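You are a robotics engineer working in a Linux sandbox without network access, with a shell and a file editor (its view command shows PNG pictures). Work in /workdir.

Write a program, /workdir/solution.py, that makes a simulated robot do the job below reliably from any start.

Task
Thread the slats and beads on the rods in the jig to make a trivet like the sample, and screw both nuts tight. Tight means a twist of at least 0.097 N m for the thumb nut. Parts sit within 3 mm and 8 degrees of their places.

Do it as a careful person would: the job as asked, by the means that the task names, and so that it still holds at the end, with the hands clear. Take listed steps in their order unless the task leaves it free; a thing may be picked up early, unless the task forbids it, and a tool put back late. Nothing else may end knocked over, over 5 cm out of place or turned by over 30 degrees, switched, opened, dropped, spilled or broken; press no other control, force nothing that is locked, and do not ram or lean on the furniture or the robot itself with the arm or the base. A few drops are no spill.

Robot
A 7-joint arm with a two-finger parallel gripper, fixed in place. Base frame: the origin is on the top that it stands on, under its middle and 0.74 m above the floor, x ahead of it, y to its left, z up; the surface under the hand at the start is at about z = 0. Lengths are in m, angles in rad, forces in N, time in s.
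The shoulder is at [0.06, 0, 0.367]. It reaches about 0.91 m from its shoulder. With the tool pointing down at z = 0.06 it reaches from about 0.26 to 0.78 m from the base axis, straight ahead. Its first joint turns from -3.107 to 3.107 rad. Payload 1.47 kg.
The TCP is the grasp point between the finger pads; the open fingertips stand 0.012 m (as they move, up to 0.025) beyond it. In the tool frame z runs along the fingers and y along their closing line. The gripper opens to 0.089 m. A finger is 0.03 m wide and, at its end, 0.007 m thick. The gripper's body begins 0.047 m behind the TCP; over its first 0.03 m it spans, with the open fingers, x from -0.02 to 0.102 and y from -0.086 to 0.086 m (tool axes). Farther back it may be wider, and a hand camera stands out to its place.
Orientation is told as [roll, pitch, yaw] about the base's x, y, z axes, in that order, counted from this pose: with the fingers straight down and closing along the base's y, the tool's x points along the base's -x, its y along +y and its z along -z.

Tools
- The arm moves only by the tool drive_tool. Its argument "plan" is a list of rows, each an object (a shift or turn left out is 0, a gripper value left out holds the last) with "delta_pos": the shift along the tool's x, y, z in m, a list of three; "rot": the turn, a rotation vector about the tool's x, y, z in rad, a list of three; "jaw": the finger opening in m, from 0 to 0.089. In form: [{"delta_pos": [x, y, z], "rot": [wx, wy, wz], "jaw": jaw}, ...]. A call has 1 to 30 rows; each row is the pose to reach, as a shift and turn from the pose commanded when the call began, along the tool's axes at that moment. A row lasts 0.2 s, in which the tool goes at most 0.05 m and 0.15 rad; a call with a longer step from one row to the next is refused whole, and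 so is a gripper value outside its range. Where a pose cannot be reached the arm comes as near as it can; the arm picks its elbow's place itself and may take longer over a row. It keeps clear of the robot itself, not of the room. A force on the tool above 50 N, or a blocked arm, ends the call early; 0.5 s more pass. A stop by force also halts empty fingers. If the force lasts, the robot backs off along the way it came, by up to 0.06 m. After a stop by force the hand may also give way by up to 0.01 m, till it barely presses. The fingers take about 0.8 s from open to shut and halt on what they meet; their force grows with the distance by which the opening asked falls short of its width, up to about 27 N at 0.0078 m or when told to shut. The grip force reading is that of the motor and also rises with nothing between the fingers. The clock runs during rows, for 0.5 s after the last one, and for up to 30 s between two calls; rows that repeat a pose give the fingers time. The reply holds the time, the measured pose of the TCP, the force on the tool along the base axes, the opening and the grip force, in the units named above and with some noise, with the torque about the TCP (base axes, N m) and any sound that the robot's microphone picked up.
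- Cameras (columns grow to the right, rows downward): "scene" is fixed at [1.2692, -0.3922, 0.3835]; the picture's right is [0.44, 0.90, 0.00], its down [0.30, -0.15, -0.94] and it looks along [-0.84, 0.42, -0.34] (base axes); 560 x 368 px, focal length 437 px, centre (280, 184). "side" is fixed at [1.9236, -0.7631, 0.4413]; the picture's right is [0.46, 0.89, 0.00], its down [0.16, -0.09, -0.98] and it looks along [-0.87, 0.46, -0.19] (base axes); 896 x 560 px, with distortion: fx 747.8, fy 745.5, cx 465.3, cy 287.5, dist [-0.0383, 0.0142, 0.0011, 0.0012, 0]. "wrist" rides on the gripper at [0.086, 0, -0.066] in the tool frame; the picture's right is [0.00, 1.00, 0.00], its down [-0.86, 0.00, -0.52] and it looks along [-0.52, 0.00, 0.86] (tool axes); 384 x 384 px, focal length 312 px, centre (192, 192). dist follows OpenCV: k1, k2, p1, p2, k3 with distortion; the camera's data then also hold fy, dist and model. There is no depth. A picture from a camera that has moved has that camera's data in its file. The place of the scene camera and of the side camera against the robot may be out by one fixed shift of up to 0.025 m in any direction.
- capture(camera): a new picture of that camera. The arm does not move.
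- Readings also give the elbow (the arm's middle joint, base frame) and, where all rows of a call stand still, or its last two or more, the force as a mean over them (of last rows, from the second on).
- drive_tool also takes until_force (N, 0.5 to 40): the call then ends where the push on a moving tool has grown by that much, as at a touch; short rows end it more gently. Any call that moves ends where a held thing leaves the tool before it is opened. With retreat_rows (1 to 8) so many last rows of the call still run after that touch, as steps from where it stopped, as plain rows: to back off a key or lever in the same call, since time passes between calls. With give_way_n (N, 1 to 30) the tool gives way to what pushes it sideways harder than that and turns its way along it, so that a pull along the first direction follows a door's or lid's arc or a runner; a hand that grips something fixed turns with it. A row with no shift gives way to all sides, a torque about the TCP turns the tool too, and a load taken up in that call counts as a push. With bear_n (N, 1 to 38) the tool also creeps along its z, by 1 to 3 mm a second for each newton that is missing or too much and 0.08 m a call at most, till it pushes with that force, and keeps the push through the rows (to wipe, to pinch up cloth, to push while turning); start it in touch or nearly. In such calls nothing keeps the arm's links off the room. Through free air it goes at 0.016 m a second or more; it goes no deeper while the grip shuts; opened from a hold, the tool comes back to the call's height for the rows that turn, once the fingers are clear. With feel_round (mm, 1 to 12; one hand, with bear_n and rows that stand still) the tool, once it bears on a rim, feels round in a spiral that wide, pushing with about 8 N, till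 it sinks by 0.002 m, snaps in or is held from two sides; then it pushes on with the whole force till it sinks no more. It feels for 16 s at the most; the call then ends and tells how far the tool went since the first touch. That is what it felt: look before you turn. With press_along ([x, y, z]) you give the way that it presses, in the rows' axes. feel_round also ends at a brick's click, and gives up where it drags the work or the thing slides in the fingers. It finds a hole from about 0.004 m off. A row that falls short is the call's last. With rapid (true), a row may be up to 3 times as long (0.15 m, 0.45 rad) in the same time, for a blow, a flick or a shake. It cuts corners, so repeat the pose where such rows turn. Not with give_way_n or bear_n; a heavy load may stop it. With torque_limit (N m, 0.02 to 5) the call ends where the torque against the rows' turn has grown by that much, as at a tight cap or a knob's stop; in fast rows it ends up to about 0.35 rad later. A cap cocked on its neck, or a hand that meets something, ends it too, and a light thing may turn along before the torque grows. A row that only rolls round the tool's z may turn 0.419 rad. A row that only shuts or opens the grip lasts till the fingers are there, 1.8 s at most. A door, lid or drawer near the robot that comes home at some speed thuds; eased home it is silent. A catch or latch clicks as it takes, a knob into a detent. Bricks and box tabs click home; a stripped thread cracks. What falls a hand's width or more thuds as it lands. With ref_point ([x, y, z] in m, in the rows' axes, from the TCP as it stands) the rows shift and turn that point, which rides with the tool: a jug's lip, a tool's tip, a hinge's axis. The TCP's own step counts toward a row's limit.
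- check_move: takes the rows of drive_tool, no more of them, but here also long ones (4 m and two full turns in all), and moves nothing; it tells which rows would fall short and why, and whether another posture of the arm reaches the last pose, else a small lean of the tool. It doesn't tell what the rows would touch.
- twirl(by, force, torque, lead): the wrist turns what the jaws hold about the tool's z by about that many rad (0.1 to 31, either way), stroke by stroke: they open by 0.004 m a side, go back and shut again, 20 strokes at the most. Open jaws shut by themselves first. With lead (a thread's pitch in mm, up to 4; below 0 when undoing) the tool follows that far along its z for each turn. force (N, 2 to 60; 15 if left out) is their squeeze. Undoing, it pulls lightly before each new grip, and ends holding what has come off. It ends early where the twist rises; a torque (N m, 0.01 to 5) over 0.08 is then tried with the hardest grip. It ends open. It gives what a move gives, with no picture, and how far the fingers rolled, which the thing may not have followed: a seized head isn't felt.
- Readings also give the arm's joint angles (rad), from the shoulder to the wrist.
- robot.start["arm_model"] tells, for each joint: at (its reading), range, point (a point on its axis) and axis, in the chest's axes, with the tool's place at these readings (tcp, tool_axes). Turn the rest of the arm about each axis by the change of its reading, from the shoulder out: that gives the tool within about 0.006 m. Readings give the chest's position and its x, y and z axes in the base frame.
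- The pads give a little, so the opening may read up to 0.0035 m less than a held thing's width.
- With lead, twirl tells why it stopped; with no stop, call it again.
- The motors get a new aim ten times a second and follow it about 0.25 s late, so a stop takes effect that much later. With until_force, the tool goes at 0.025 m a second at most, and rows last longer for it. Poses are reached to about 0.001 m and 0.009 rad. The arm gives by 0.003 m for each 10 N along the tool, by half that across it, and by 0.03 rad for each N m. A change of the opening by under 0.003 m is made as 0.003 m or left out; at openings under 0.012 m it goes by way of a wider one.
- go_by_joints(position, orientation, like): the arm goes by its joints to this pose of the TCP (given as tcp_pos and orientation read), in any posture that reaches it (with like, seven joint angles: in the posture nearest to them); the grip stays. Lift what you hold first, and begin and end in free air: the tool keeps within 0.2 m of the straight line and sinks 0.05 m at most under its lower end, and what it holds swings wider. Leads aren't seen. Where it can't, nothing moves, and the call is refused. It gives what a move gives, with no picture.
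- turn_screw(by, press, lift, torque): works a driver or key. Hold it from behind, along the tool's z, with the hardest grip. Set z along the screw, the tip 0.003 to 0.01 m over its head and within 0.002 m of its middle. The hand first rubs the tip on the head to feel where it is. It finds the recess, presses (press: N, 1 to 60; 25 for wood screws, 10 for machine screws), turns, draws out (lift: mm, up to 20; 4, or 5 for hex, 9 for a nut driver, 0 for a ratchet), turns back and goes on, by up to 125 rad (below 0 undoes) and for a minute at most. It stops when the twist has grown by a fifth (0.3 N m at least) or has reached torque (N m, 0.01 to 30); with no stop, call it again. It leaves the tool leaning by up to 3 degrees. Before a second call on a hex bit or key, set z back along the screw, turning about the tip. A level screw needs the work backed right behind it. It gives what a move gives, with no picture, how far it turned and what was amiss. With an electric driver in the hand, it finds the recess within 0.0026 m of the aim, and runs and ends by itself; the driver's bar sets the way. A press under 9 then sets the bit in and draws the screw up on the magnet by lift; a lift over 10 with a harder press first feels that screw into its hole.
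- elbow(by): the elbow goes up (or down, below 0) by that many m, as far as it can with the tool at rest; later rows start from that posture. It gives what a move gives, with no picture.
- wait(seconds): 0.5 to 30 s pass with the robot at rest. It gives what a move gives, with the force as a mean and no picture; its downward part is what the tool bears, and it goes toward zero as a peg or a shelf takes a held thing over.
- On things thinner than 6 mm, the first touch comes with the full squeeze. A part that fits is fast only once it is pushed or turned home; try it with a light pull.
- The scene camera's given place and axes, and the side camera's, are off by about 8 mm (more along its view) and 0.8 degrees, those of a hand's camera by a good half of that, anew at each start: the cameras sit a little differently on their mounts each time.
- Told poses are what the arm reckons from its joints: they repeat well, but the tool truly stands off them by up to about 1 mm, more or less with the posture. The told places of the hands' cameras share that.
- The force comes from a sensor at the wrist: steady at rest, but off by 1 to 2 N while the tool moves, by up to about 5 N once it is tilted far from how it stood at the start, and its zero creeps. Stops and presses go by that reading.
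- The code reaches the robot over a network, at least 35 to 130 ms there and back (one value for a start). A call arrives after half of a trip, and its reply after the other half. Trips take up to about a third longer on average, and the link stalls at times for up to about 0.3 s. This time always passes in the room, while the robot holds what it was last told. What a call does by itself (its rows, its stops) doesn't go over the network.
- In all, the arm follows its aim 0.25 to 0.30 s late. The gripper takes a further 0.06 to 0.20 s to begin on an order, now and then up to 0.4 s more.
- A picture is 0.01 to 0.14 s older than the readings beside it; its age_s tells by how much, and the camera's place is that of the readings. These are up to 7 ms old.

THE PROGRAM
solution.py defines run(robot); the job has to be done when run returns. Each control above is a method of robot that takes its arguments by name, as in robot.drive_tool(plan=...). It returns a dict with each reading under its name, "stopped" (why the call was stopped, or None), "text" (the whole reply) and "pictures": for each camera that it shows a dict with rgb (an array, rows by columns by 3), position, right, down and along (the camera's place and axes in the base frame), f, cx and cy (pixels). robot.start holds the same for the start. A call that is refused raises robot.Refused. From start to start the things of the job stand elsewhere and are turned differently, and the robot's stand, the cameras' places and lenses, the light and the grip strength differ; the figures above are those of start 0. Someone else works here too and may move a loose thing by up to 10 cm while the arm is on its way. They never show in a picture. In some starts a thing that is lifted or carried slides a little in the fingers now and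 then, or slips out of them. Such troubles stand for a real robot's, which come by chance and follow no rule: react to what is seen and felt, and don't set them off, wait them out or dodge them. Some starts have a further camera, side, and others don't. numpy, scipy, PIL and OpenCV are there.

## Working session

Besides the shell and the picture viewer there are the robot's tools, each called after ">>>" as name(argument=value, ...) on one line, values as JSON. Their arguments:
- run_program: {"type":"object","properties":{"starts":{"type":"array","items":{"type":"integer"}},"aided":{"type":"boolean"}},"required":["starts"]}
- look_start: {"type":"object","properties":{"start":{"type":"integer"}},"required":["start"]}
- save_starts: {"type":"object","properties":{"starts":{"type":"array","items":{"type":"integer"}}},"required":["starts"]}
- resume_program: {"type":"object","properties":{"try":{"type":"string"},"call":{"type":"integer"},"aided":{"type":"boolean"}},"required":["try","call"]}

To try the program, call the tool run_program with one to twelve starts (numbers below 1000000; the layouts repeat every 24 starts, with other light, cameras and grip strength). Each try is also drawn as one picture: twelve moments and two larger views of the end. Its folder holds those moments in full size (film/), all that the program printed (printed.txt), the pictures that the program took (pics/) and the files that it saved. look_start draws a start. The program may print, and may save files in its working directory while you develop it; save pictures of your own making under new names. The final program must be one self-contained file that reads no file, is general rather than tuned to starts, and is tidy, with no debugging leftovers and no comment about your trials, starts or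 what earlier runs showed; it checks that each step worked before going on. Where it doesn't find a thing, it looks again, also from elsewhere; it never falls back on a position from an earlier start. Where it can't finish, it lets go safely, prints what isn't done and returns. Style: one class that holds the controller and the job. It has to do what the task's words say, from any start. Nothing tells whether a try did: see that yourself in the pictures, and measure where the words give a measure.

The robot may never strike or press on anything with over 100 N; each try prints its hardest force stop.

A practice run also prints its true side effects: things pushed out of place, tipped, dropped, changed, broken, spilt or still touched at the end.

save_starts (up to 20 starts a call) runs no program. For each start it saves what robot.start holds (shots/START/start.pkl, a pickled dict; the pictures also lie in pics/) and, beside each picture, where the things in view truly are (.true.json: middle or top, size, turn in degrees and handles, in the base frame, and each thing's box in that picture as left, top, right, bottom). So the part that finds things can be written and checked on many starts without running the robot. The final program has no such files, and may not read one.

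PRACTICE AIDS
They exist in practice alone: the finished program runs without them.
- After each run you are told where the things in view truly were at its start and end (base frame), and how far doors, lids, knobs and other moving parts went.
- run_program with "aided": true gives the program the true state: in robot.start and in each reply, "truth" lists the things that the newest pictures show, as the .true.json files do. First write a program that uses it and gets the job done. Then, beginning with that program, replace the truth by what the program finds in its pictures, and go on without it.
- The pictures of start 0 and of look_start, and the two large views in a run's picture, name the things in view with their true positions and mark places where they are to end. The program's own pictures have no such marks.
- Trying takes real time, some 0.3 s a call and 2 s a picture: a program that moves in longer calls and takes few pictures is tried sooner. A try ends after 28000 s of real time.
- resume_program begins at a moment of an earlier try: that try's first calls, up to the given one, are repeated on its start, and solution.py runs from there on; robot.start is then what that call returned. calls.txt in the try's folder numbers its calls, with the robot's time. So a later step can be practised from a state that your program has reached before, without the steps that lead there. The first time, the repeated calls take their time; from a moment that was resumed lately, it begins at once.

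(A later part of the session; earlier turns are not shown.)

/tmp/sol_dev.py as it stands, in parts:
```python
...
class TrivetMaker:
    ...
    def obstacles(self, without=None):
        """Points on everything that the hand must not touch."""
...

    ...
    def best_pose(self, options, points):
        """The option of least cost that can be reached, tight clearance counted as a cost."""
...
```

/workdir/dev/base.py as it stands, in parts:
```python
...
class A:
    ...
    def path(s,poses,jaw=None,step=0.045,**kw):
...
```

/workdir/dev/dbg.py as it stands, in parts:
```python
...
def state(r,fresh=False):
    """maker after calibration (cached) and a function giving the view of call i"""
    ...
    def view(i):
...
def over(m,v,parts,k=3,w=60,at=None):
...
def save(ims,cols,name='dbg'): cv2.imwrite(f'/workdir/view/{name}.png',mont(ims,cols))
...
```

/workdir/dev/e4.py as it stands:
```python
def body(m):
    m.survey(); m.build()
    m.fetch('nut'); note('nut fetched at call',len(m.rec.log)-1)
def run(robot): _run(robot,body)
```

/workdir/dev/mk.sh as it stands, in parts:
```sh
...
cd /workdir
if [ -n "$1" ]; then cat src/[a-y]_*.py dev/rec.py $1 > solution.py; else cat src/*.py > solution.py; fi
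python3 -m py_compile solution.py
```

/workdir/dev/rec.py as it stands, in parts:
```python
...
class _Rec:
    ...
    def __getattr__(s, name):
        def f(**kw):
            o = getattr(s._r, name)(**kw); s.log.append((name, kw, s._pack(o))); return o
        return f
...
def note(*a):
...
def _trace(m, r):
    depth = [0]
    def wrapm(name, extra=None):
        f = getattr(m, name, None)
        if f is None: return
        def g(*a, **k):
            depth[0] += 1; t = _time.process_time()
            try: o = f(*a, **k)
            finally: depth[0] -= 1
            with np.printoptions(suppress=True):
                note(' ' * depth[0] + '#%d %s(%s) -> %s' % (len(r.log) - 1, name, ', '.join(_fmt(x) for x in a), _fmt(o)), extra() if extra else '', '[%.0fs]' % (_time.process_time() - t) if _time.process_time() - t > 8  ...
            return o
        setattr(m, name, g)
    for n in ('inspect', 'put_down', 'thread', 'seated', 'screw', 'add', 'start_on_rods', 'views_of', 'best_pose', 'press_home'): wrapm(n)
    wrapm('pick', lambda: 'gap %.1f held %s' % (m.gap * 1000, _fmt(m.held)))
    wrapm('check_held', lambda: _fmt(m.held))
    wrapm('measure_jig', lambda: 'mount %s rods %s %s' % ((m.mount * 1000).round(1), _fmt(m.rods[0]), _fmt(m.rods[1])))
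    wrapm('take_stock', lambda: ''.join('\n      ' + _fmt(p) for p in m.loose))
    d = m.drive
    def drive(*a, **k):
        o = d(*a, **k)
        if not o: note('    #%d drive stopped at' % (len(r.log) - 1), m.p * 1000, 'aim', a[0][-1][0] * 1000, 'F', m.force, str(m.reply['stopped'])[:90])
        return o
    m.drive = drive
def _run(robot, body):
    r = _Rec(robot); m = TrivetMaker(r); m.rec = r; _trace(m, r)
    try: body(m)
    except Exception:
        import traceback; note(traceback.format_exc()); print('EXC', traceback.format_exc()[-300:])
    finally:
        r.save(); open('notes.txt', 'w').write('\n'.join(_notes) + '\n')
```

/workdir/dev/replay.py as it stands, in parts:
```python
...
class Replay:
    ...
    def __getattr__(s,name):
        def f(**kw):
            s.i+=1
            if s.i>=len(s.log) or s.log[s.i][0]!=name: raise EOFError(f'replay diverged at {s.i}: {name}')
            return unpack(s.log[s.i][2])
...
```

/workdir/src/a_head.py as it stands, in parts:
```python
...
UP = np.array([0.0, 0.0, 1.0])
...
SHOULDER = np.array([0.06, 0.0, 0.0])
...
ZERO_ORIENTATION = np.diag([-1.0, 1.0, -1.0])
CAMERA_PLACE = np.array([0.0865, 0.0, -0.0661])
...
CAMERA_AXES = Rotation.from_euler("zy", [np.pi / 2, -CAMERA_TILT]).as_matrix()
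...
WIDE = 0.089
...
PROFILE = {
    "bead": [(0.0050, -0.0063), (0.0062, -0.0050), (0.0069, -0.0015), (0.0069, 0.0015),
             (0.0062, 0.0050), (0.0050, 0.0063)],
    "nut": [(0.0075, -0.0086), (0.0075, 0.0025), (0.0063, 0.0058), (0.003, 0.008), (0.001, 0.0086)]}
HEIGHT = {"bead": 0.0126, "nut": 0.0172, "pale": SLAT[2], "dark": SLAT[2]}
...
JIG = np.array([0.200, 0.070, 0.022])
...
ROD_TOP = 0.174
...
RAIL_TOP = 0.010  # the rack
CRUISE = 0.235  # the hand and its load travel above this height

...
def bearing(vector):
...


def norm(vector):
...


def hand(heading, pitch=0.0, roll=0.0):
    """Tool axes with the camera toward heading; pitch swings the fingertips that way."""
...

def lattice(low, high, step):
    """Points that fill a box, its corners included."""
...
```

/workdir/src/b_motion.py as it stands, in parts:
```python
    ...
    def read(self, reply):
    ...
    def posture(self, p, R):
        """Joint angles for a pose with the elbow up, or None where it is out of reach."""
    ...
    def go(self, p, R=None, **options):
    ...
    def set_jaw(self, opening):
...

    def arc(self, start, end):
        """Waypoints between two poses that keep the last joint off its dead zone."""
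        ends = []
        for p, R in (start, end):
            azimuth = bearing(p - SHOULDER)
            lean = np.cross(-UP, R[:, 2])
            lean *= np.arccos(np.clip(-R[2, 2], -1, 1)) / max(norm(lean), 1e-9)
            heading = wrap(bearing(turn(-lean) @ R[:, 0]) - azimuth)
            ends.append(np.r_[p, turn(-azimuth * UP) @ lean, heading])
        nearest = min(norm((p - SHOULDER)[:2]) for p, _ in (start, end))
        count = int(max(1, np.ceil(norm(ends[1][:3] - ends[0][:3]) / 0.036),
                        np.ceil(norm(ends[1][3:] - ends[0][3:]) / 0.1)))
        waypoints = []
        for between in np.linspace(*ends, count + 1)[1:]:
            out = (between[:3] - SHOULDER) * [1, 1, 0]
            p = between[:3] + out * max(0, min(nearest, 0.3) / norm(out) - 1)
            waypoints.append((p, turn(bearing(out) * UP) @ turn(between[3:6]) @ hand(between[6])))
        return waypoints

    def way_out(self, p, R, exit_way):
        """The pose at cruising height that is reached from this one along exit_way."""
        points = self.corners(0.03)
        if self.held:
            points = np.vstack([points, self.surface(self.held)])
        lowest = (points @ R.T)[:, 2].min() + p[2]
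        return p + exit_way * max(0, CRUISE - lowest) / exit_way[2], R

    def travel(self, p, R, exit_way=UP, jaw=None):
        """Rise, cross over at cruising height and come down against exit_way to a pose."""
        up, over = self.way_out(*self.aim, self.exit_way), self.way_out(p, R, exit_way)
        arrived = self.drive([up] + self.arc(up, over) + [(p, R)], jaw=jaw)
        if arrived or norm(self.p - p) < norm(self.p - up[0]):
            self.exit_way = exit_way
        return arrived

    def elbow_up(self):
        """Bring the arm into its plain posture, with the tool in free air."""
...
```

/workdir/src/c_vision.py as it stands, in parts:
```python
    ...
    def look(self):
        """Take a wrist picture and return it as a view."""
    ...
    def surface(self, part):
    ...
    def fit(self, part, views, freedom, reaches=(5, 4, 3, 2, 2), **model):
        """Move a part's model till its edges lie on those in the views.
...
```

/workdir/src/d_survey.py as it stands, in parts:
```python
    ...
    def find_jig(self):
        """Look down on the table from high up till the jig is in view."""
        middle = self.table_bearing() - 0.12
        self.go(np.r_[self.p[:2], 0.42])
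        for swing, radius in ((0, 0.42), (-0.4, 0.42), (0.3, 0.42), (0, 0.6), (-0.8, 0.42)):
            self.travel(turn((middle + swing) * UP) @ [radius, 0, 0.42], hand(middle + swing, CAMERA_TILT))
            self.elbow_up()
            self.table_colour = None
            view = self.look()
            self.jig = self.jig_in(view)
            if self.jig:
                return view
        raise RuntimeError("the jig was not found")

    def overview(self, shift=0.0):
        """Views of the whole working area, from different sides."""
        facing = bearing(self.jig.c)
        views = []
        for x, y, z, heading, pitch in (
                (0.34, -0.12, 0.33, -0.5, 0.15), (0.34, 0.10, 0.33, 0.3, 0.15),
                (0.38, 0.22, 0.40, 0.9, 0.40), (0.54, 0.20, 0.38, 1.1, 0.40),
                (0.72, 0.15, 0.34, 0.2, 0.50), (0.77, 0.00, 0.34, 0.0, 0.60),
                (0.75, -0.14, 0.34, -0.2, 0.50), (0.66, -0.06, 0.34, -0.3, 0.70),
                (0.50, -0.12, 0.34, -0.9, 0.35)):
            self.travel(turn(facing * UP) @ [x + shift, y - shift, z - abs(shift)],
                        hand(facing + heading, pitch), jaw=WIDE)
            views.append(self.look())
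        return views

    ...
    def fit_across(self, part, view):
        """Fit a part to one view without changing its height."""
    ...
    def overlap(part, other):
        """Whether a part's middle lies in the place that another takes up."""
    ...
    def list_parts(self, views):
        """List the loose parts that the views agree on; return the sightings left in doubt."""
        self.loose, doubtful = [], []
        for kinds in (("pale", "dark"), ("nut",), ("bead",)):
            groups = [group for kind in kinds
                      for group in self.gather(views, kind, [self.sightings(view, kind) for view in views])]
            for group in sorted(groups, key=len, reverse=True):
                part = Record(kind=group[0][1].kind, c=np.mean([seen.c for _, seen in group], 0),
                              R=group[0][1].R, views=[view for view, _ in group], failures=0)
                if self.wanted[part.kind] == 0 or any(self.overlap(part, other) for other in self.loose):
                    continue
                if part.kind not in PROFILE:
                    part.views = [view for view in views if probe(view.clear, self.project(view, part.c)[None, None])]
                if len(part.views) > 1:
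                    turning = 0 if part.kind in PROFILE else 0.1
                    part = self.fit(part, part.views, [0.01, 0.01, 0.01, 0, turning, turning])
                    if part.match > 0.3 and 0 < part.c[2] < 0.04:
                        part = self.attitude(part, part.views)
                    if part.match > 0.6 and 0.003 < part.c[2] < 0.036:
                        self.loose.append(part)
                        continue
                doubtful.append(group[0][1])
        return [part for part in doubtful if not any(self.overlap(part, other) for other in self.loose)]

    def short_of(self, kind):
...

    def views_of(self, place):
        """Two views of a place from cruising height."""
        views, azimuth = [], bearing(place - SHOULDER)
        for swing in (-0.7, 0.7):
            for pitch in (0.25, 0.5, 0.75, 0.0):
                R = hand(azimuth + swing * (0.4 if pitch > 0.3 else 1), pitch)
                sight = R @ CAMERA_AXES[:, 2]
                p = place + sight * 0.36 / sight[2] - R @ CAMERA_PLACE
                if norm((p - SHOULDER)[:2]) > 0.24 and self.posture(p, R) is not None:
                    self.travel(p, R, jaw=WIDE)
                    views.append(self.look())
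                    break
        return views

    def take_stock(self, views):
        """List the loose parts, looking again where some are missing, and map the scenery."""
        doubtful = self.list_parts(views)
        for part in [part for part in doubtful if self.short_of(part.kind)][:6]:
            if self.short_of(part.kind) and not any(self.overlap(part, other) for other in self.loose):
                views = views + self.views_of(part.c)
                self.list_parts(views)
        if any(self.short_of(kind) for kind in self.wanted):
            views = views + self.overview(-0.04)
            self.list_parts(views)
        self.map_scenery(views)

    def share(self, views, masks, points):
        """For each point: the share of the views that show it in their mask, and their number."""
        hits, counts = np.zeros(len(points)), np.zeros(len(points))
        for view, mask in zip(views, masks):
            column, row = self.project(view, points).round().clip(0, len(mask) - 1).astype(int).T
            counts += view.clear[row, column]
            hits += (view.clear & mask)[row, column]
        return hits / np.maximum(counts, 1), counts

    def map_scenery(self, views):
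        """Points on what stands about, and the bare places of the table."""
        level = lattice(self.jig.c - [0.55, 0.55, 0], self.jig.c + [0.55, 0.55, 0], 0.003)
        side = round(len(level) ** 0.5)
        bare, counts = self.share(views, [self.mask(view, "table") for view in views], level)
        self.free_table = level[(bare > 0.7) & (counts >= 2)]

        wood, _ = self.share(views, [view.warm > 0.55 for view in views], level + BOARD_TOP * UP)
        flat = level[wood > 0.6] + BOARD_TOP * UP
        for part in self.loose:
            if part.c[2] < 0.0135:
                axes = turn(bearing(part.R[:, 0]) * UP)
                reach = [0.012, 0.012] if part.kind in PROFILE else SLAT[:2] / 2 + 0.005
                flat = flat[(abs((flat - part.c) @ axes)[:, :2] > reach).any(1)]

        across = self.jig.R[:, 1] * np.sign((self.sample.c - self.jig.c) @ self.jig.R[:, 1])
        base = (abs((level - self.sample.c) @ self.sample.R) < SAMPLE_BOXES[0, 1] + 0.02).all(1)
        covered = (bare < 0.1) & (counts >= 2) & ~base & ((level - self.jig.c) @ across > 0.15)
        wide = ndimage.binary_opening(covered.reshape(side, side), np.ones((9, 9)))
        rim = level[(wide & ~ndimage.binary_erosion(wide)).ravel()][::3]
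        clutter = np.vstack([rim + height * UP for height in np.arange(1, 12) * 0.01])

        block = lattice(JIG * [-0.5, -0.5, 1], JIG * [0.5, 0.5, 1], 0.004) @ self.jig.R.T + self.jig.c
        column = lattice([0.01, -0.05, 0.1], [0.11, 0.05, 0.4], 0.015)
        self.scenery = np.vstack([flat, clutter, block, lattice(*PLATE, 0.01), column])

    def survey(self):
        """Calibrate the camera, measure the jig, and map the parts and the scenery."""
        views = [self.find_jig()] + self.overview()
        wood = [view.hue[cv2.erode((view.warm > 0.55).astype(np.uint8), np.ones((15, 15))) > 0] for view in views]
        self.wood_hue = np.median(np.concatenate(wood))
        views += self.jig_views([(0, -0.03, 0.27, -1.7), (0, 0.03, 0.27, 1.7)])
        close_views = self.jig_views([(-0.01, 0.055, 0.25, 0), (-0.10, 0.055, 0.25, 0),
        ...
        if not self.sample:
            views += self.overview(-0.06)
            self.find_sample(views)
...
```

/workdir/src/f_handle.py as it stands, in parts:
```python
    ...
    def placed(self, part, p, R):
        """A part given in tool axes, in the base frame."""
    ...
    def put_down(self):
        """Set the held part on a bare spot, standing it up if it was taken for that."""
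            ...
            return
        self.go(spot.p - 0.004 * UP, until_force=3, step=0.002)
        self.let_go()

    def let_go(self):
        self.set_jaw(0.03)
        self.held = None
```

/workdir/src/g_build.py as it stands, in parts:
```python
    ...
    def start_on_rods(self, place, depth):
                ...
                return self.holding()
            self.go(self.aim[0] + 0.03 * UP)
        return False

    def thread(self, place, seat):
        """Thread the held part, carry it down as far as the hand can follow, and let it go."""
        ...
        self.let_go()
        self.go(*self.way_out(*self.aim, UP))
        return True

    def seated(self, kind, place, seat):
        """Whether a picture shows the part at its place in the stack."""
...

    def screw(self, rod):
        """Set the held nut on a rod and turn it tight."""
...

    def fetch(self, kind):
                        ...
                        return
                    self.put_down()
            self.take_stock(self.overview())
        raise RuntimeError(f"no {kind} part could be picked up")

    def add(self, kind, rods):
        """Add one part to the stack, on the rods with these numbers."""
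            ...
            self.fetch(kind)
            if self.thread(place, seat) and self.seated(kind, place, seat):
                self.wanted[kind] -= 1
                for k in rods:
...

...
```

```bash
cd /workdir && grep -e seated -e stopped -e check_held runs/012_start1/notes.txt | cut -c1-150 | head -24; cat > dev/t11.py <<'E'
from dbg import *
import re
r=sys.argv[1]; m,view=state(r); ims=[]
for l in open(f'/workdir/runs/{r}/notes.txt'):
    g=re.search(r'#(\d+) seated\((\w+), \[(.*?)\], ([\d.]+)\)',l)
    if g and len(ims)<8:
        v=view(int(g[1])); kind=g[2]; p=Record(kind=kind,c=np.array(g[3].split(),float)/1000+(float(g[4])+HEIGHT[kind]/2)*UP,R=m.jig.R)
        q=m.fit(p,[v],[0.001,0.001,0.003,0,0,0]); print(g[1],kind,(q.c-p.c)*1000,round(q.match,2))
        ims.append(over(m,v,[p,q],4,45) if kind=='bead' else over(m,v,[p,q],1.5,120))
save(ims,4)
E
cd dev; python3 t11.py 012_start1
```

```text
   #41 check_held() -> True bead[ 0.3  0.6 22. ] t0 m0.98 h1.11 v12 
 #51 seated(bead, [431.4 -71.9   0. ], 0.0265) -> False  
   #106 check_held() -> True bead[-1.2  0.5 22.4] t0 m0.96 h0.62 v8 
    #109 drive stopped at [433.3 -71.8 201.6] aim [432.62 -71.36 197.7 ] F [-0.2 -0.3  0.5] stopped in row 6: the force on the tool changed by as much
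   #111 check_held() -> True bead[-1.2  0.5 22.4] t0 m0.98 h0.62 v8 
    #114 drive stopped at [432.6 -71.1 200.9] aim [432.59 -71.35 197.7 ] F [ 0.  -0.2  0.3] stopped in row 6: the force on the tool changed by as much
   #116 check_held() -> True bead[-1.2  0.5 22.4] t0 m0.97 h0.62 v8 
    #119 drive stopped at [434.6 -71.2 202.6] aim [434.6  -71.36 197.7 ] F [-0.1 -0.3  0.7] stopped in row 6: the force on the tool changed by as much
   #121 check_held() -> True bead[-1.2  0.6 22.4] t0 m0.95 h0.62 v8 
 #128 seated(bead, [431.4 -71.9   0. ], 0.0265) -> True  
   #135 check_held() -> True bead[ 0.5  0.5 22.3] t0 m0.98 h0.73 v10 
 #142 seated(bead, [527.2 -71.7   0. ], 0.0265) -> True  
   #149 check_held() -> True pale[ 0.4  0.6 20.9] t0 m0.84 h1.22 v10 
 #156 seated(pale, [479.3 -71.8   0. ], 0.0391) -> True  
   #165 check_held() -> True bead[ 0.6  0.6 22.1] t0 m0.97 h0.72 v6 
 #172 seated(bead, [431.4 -71.9   0. ], 0.0541) -> False  
   #231 check_held() -> True bead[ 0.7  0.5 21.8] t0 m0.98 h0.77 v14 
 #241 seated(bead, [431.4 -71.9   0. ], 0.0541) -> False  
    #272 drive stopped at [537.  214.5 278.9] aim [622.68 336.68 280.85] F [ 0.4 -0.5  0.5] stopped in row 22: the arm was blocked (forearm on somethi
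    #274 drive stopped at [536.8 217.  276.3] aim [593.54 381.18 280.85] F [ 0.4 -0.3  0.6] stopped in row 3: the arm was blocked (forearm on somethin
   #304 check_held() -> True bead[ 0.2  0.5 21.4] t0 m0.97 h1.14 v13 
 #314 seated(bead, [431.4 -71.9   0. ], 0.0541) -> False  
   #381 check_held() -> True bead[-0.5  0.5 25.2] t0 m0.95 h1.06 v9 
 #389 seated(bead, [431.4 -71.9   0. ], 0.0541) -> False  
51 bead [-0.67  0.16  5.19] 0.71
128 bead [-0.14 -0.67  2.56] 0.52
142 bead [-0.09 -0.34  1.58] 0.86
156 pale [ 0.41 -0.47  5.19] 0.84
172 bead [-2.44 -0.62  6.8 ] 0.89
241 bead [-2.57 -0.61  5.27] 0.6
314 bead [-3.37 -0.66  4.16] 0.53
389 bead [-2.98 -0.42  2.84] 0.57
```

View /workdir/view/dbg.png

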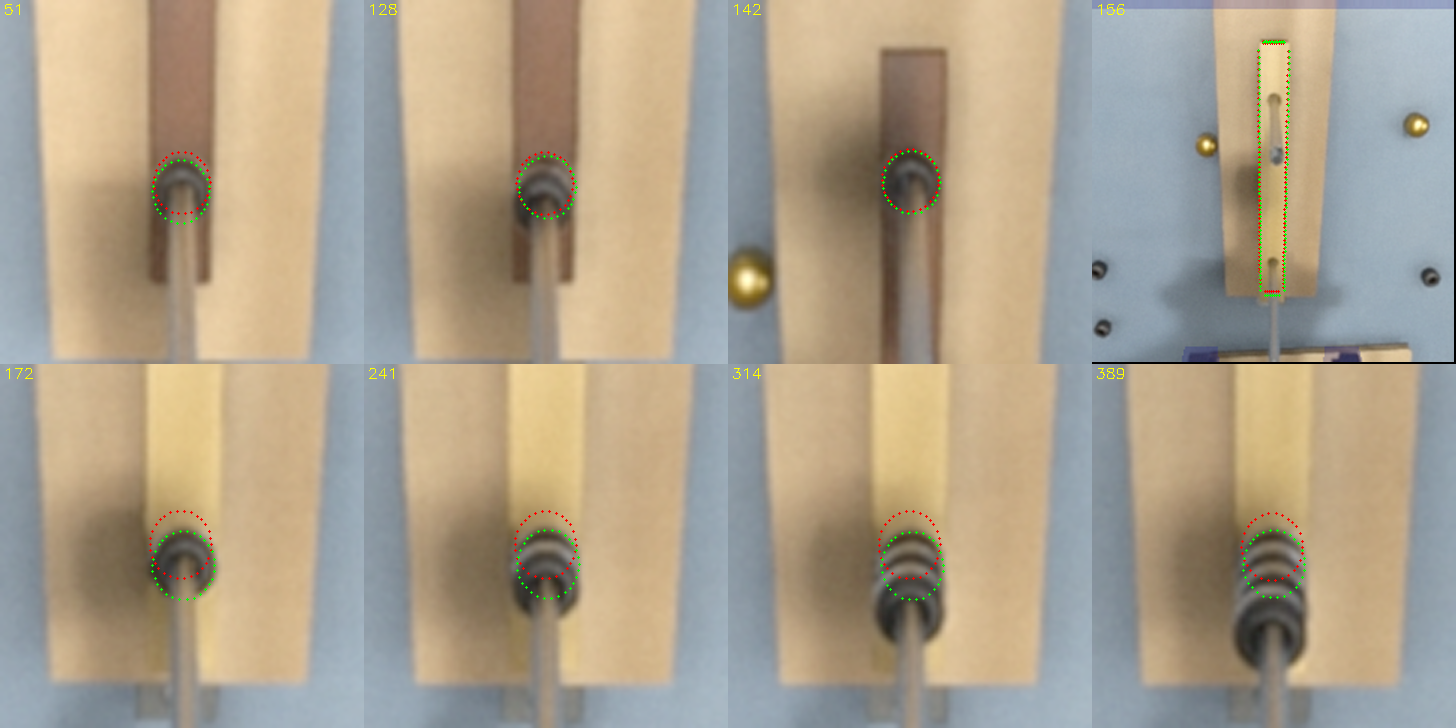

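```bash
cd /workdir && grep -n -e '#10[0-6] ' -e views_of runs/012_start1/notes.txt | cut -c1-130 | head -20; python3 - <<'E'
import sys;sys.path.insert(0,'dev')
from replay import *
R=Replay('012_start1')
for i in list(range(99,105))+list(range(262,280)):
    n,k,o=R.log[i]
    if n!='capture': print(i,len(k.get('plan',[])),o['tcp_pos'],o['orientation'],o['joint angles'],o['elbow'],(o['stopped'] or '')[:110])
E
```

```text
27:  #73 views_of([375.4 -51.6   6.3]) -> [namespace(p=array([ 0.40322708, -0.0826  
28:  #77 views_of([ 118.3 -317.6    6.3]) -> [namespace(p=array([ 0.09887975, -0.3534  
29:  #81 views_of([ 688.4 -105.5    6.3]) -> [namespace(p=array([ 0.71567193, -0.1360  
47:  #101 inspect(bead[ 440.  -187.8    6.3] t0 m0.78 h0.62 v8) -> pose[ 440. -188.   28.] tilt 0 gap 28 cost 0.0 room 20.0 sq Tru
48: #104 pick(bead[ 440.  -187.8    6.3] t0 m0.78 h0.62 v8) -> True gap 13.3 held bead[-0.8  0.  22.4] t0 m0.78 h0.62 v8 
49:   #106 check_held() -> True bead[-1.2  0.5 22.4] t0 m0.96 h0.62 v8 
84:  #194 views_of([ 182.6 -282.2    6.3]) -> [namespace(p=array([ 0.17264314, -0.3212  
85:  #198 views_of([ 119.1 -316.8    6.3]) -> [namespace(p=array([ 0.10076367, -0.3531  
86:  #202 views_of([ 403.4 -110.8    6.3]) -> [namespace(p=array([ 0.42712652, -0.1453  
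87:  #206 views_of([417.4 -40.3   6.3]) -> [namespace(p=array([ 0.44671594, -0.0691  
108:  #263 views_of([ 506.5 -168.4    8.6]) -> [namespace(p=array([ 0.52834185, -0.2037  
109:  #267 views_of([375.5 -51.    6.3]) -> [namespace(p=array([ 0.40351375, -0.0814  
110:  #271 views_of([ 120.1 -315.2    6.3]) -> [namespace(p=array([ 0.10177276, -0.3512  
113:  #275 views_of([581.7 341.6   6.3]) -> [namespace(p=array([0.53703005, 0.214507  
114:  #279 views_of([ 689.7 -103.1    6.3]) -> [namespace(p=array([ 0.71627919, -0.1344  
134:  #336 views_of([ 505.9 -168.4    8.6]) -> [namespace(p=array([ 0.5268907 , -0.2036  
135:  #340 views_of([375.8 -51.4   6.3]) -> [namespace(p=array([ 0.40332519, -0.0822  
136:  #344 views_of([ 182.7 -281.9    6.3]) -> [namespace(p=array([ 0.17161939, -0.3206  
137:  #348 views_of([ 119.7 -314.5    6.3]) -> [namespace(p=array([ 0.10003805, -0.3494  
138:  #352 views_of([  47.2 -180.2    6.3]) -> [namespace(p=array([-0.04305687, -0.2736  
100 15 [0.4402, -0.187, 0.0733] [0.0, 0.003, 2.682] [0.906, 1.41, -1.382, 2.285, 1.574, 1.321, -0.906] [0.2799, 0.1971, 0.404] 
102 1 [0.4405, -0.1876, 0.0486] [0.0, 0.003, 2.682] [0.883, 1.428, -1.318, 2.265, 1.625, 1.283, -0.915] [0.285, 0.1929, 0.3961] 
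103 5 [0.4409, -0.1877, 0.0287] [0.0, 0.003, 2.682] [0.869, 1.461, -1.274, 2.248, 1.674, 1.267, -0.92] [0.2869, 0.1909, 0.3839] 
104 2 [0.4409, -0.1877, 0.0287] [0.0, 0.003, 2.682] [0.869, 1.459, -1.274, 2.248, 1.674, 1.267, -0.92] [0.2869, 0.1909, 0.3839] 
262 17 [0.547, -0.154, 0.2827] [-0.002, 0.249, -2.805] [0.962, 1.021, -1.717, 2.061, 1.269, 1.408, -1.477] [0.243, 0.1722, 0.527] 
264 17 [0.4032, -0.082, 0.2815] [0.003, 0.248, 2.286] [1.555, 1.494, -2.028, 2.581, 1.19, 1.499, -0.223] [0.1119, 0.2899, 0.4119] 
266 16 [0.4113, -0.0297, 0.2803] [0.001, 0.246, -2.597] [1.663, 1.164, -2.089, 2.588, 1.178, 1.468, -1.569] [0.0812, 0.2621, 0.507] 
268 29 [0.1014, -0.3516, 0.282] [0.004, 0.251, 1.064] [0.473, 1.234, -2.026, 2.602, 1.04, 1.25, -0.117] [0.3209, 0.08, 0.486] 
270 16 [0.1536, -0.341, 0.2812] [0.002, 0.244, 2.462] [0.667, 0.869, -2.176, 2.611, 0.988, 1.18, -1.429] [0.2467, 0.0917, 0.579] 
272 26 [0.537, 0.2145, 0.2789] [0.014, 0.213, 3.138] [1.663, 1.497, -1.885, 2.002, 1.433, 1.62, -0.361] [0.083, 0.2939, 0.4041] stopped in row 22: the arm was blocked (forearm on something outside); the commanded pose is now the measured 
274 15 [0.5368, 0.217, 0.2763] [0.014, 0.206, -3.105] [1.665, 1.491, -1.874, 1.998, 1.435, 1.616, -0.396] [0.083, 0.2939, 0.4061] stopped in row 3: the arm was blocked (forearm on something outside); the commanded pose is now the measured o
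276 14 [0.7159, -0.1347, 0.2811] [0.0, 0.248, 2.28] [0.628, 1.415, -1.754, 1.339, 1.429, 1.536, 0.124] [0.323, 0.127, 0.4219] 
278 17 [0.7247, -0.0819, 0.281] [0.0, 0.25, -2.604] [0.604, 1.274, -1.62, 1.337, 1.531, 1.613, -1.274] [0.32, 0.1159, 0.4549] 
```

View /workdir/runs/012_start1/film.png

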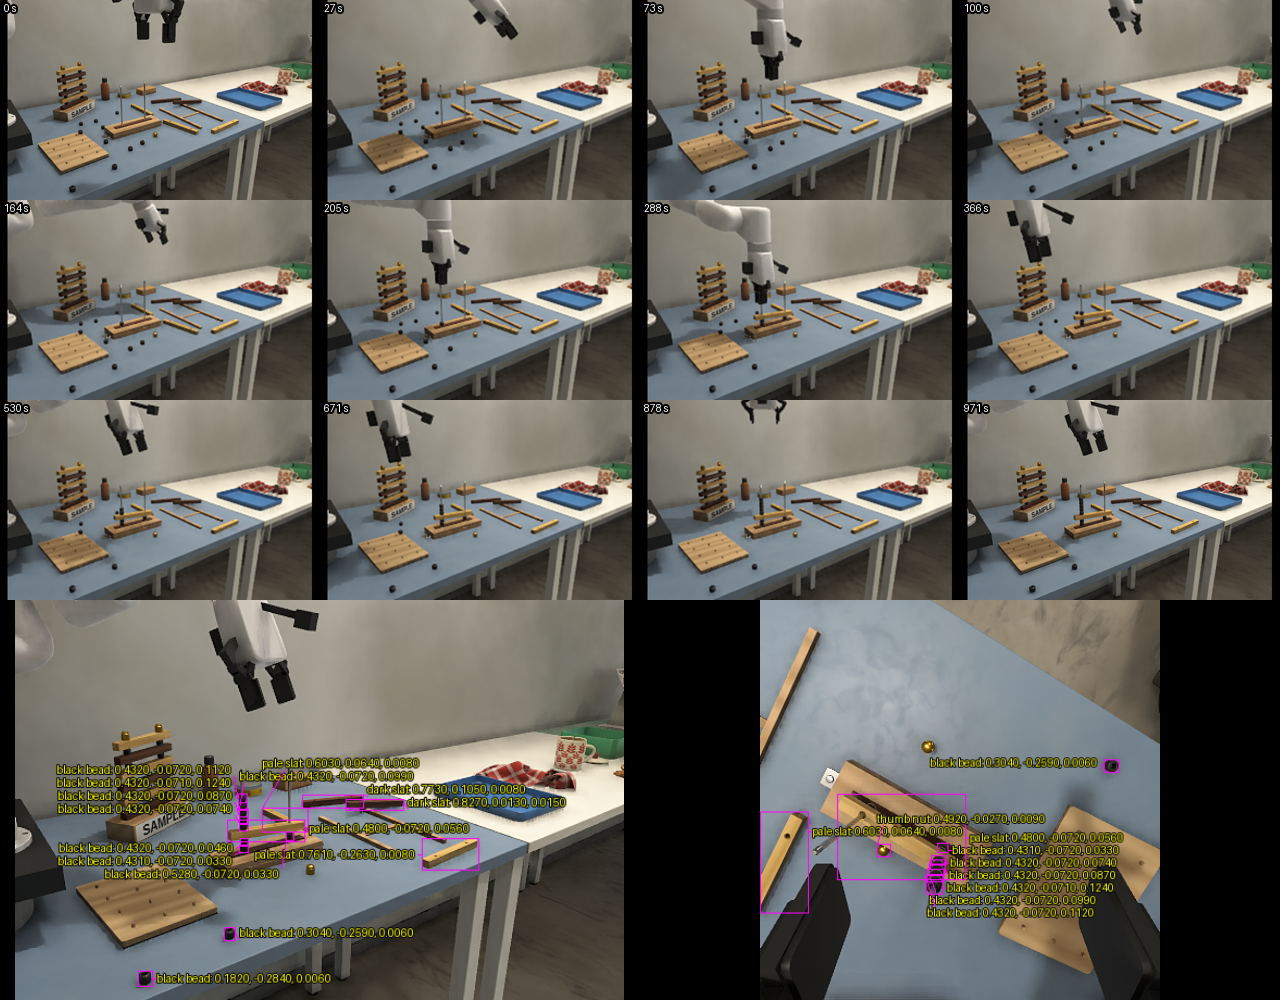

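```bash
cd /workdir && python3 - <<'E'
s=open('src/a_head.py').read()
s=s.replace("CRUISE = 0.235  # the hand and its load travel above this height","CRUISE = 0.26  # the hand and its load travel above this height")
open('src/a_head.py','w').write(s)

s=open('src/b_motion.py').read()
a=s.index("    def arc(");b=s.index("    def way_out(")
s=s[:a]+s[b:]
a=s.index("    def travel(")
s=s[:a]+'''    def swing(self, p, R):
        """Go by the joints to a pose in free air, so that the elbow ends up on top."""
        joints = self.posture(p, R)
        if joints is None:
            return False
        orientation = Rotation.from_matrix(R @ ZERO_ORIENTATION.T).as_euler("xyz")
        try:
            reply = self.read(self.robot.go_by_joints(
                position=p.tolist(), orientation=orientation.tolist(), like=joints.tolist()))
        except self.robot.Refused:
            return self.go(p, R)
        arrived = not reply["stopped"] and norm(self.p - p) < 0.005
        self.aim = (p, R) if arrived else (self.p, self.R)
        return arrived

    def rise(self):
        """Leave the table the way the hand came."""
        p, R = self.way_out(*self.aim, self.exit_way)
        risen = norm(p - self.aim[0]) < 0.002 or self.go(p, R)
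        if risen:
            self.exit_way = UP
        return risen

    def travel(self, p, R, exit_way=UP, jaw=None):
        """Rise, cross over at cruising height and come down against exit_way to a pose."""
        over = self.way_out(p, R, exit_way)
        if not (self.rise() and self.swing(*over)):
            return False
        if jaw is not None and abs(jaw - self.gap) > 0.002:
            self.set_jaw(jaw)
        self.exit_way = exit_way
        return norm(p - over[0]) < 0.002 or self.go(p, R)

'''
open('src/b_motion.py','w').write(s)

s=open('src/d_survey.py').read()
s=s.replace("            self.elbow_up()\n","")
s=s.replace("""                (0.34, -0.12, 0.33, -0.5, 0.15), (0.34, 0.10, 0.33, 0.3, 0.15),
""","""                (0.30, -0.17, 0.38, -0.6, 0.30), (0.36, -0.06, 0.33, -0.3, 0.05),
                (0.34, 0.10, 0.33, 0.3, 0.15),
""")
s=s.replace("[x + shift, y - shift, z - abs(shift)]","[x - shift, y - shift, z + shift]")
s=s.replace("self.overview(-0.04)","self.overview(0.03)").replace("self.overview(-0.06)","self.overview(0.04)")
s=s.replace("""                doubtful.append(group[0][1])
        return [part for part in doubtful if not any(self.overlap(part, other) for other in self.loose)]
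""","""                doubtful.append(self.fit_across(group[0][1], group[0][0]))
        return sorted((part for part in doubtful if part.match > 0.4), key=lambda part: -part.match)
""")
a=s.index("    def views_of(");b=s.index("    def share(")
s=s[:a]+'''    def view_of(self, place, heading, pitches, height):
        """A view of a place from a camera at this height, with the first pitch that works."""
        points = self.obstacles()
        for pitch in pitches:
            R = hand(heading, pitch)
            sight = R @ CAMERA_AXES[:, 2]
            p = place + sight * (height - place[2]) / sight[2] - R @ CAMERA_PLACE
            if norm((p - SHOULDER)[:2]) > 0.22 and self.best_pose([Record(p=p, R=R, gap=WIDE, cost=0)], points):
                return [self.look()] if self.travel(p, R) else []
        return []

    def take_stock(self, views):
        """List the loose parts, looking again where some are missing, and map the scenery."""
        doubtful = self.list_parts(views)
        self.map_scenery(views)
        for part in [part for part in doubtful if self.short_of(part.kind)][:8]:
            if self.short_of(part.kind) and not any(self.overlap(part, other) for other in self.loose):
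                for swing in (-0.5, 0.5):
                    heading = bearing(part.c - SHOULDER) + swing
                    views = views + self.view_of(part.c, heading, (0.25, 0.5, 0.75, 0), 0.38)
                self.list_parts(views)
        if any(self.short_of(kind) for kind in self.wanted):
            views = views + self.overview(0.03)
            self.list_parts(views)
        self.map_scenery(views)

'''+s[b:]
s=s.replace("""        block = lattice(JIG""","""        edge = np.percentile((self.free_table - self.jig.c) @ across, 99.8)
        wall = lattice([-0.6, 0, 0], [0.5, 0, 0.6], 0.02) @ self.jig.R.T + self.jig.c + max(edge, 0.4) * across
        block = lattice(JIG""")
s=s.replace("[flat, clutter, block,","[flat, clutter, wall, block,")
open('src/d_survey.py','w').write(s)

s=open('src/f_handle.py').read()
s=s.replace("""        self.go(spot.p - 0.004 * UP, until_force=3, step=0.002)
        self.let_go()
""","""        self.go(spot.p - 0.004 * UP, until_force=3, step=0.002)
        part = self.placed(part, self.p, self.R)
        self.let_go()
        part.views = []
        self.loose.append(part)
""")
open('src/f_handle.py','w').write(s)

s=open('src/g_build.py').read()
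a=s.index("    def seated(");b=s.index("    def screw(")
s=s[:a]+'''    def on_stack(self, kind, place, seat):
        """Look from the side at a part that was threaded; None if it does not show."""
        part = Record(kind=kind, c=place + (seat + HEIGHT[kind] / 2) * UP, R=self.jig.R)
        for side in (-1.5, -0.9):
            for view in self.view_of(part.c, bearing(self.jig.R[:, 0]) + side, (-0.3, 0), 0.29):
                if kind in PROFILE:
                    seen = self.fit(part, [view], [0.001, 0.001, 0.001, 0, 0, 0], (3, 2, 2))
                else:
                    seen = self.fit(part, [view], [0.001, 0.0003, 0.003, 0.02, 0.03, 0.003])
                if seen.match > 0.45:
                    return seen
        return None

    def seated(self, kind, place, seat):
        seen = self.on_stack(kind, place, seat)
        return seen is not None and abs(self.surface(seen)[:, 2].max() - seat - HEIGHT[kind]) < 0.004

'''+s[b:]
s=s.replace("""        self.go(*self.way_out(*self.aim, UP))
""","""        self.rise()
""")
s=s.replace("""                    self.put_down()
            self.take_stock(self.overview())
        raise RuntimeError(f"no""","""                    self.put_down()
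                    if not self.short_of(kind):
                        continue
            self.take_stock(self.overview())
        raise RuntimeError(f"no""")
s=s.replace("""            if self.thread(place, seat) and self.seated(kind, place, seat):
""","""            if self.thread(place, seat) and (self.seated(kind, place, seat) or True):
""")
s=s.replace("""            self.go(self.aim[0] + 0.03 * UP)
        return False
""","""            felt = self.p[2] - ROD_TOP - HEIGHT[self.held.kind] / 2
            if self.held.kind in PROFILE and abs(felt - self.held.c[2]) < 0.012:
                self.held.c[2] = felt
            self.go(self.aim[0] + 0.03 * UP)
        return False
""")
open('src/g_build.py','w').write(s)
s=open('dev/rec.py').read()
s=s.replace("'views_of', 'best_pose',","'on_stack', 'grip_for',")
s=s.replace("""    d = m.drive
""","""    sw = m.swing
    def swing(p, R):
        n = len(r.log); o = sw(p, R)
        if not o or r.log[-1][0] != 'go_by_joints' or abs(m.joints[2]) > 0.3: note('    #%d swing' % (len(r.log) - 1), o, r.log[-1][0], p * 1000, m.joints, str(m.reply['stopped'])[:90])
        return o
    m.swing = swing
    d = m.drive
""")
s=s.replace("""            o = getattr(s._r, name)(**kw); s.log""","""            try: o = getattr(s._r, name)(**kw)
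            except s.Refused as e: note('    REFUSED', name, str(e)[:200]); s.log.append(('refused', kw, {'pictures': {}})); raise
            s.log""")
s=s.replace("print('EXC', traceback.format_exc()[-300:])","print('EXC', traceback.format_exc().splitlines()[-1])")
open('dev/rec.py','w').write(s)
s=open('dev/replay.py').read()
s=s.replace("            if s.i>=len(s.log) or","            if s.i<len(s.log) and s.log[s.i][0]=='refused': raise KeyError('refused')\n            if s.i>=len(s.log) or")
open('dev/replay.py','w').write(s)
E
dev/mk.sh dev/e4.py
```

```text
(no output)
```

>>> run_program(starts=[1], aided=true)

```text
start 1: the program ran to its end; ended at 885 s after 655 calls; force stops 0; side effects: tv nut1 is still touched; picture: runs/013_start1/film.png
truly, at the start (base frame, m): black bead middle [0.389, -0.2, 0.006], turned -42.0 degrees; black bead middle [0.304, -0.259, 0.006], turned 152.0 degrees; pale slat middle [0.761, -0.263, 0.008], turned 4.0 degrees; black bead middle [0.441, -0.188, 0.006], turned -135.0 degrees; black bead middle [0.393, 0.066, 0.006], turned 100.0 degrees; dark slat middle [0.773, 0.105, 0.008], turned -18.0 degrees; black bead middle [0.337, 0.072, 0.006], turned 82.0 degrees; black bead middle [0.39, -0.006, 0.006], turned -20.0 degrees; pale slat middle [0.62, -0.166, 0.008], turned 101.0 degrees; black bead middle [0.349, -0.114, 0.006], turned -112.0 degrees; black bead middle [0.502, 0.097, 0.006], turned 152.0 degrees; dark slat middle [0.827, 0.013, 0.015], turned -10.0 degrees; black bead middle [0.182, -0.284, 0.006], turned -90.0 degrees; black bead middle [0.301, -0.022, 0.018], turned 20.0 degrees; pale slat middle [0.603, 0.064, 0.008], turned 91.0 degrees; thumb nut middle [0.492,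 -0.027, 0.009], turned 68.0 degrees
truly, at the end (base frame, m): black bead middle [0.528, -0.072, 0.061], turned -9.0 degrees; black bead middle [0.432, -0.072, 0.143], turned -158.0 degrees; pale slat middle [0.48, -0.072, 0.157], turned 0.0 degrees; black bead middle [0.528, -0.072, 0.033], turned -121.0 degrees; black bead middle [0.432, -0.073, 0.088], turned 87.0 degrees; dark slat middle [0.481, -0.072, 0.074], turned 0.0 degrees; black bead middle [0.528, -0.073, 0.115], turned 67.0 degrees; black bead middle [0.432, -0.072, 0.033], turned 99.0 degrees; pale slat middle [0.481, -0.072, 0.047], turned 180.0 degrees; black bead middle [0.433, -0.072, 0.061], turned -90.0 degrees; black bead middle [0.528, -0.073, 0.088], turned 150.0 degrees; dark slat middle [0.481, -0.072, 0.129], turned 0.0 degrees; black bead middle [0.528, -0.073, 0.143], turned -23.0 degrees; black bead middle [0.432, -0.072, 0.115], turned 21.0 degrees; pale slat middle [0.481, -0.073, 0.102], turned 0.0 degrees; thumb nut middle [0.492, -0.027, 0.009], turned 68.0 degrees
```

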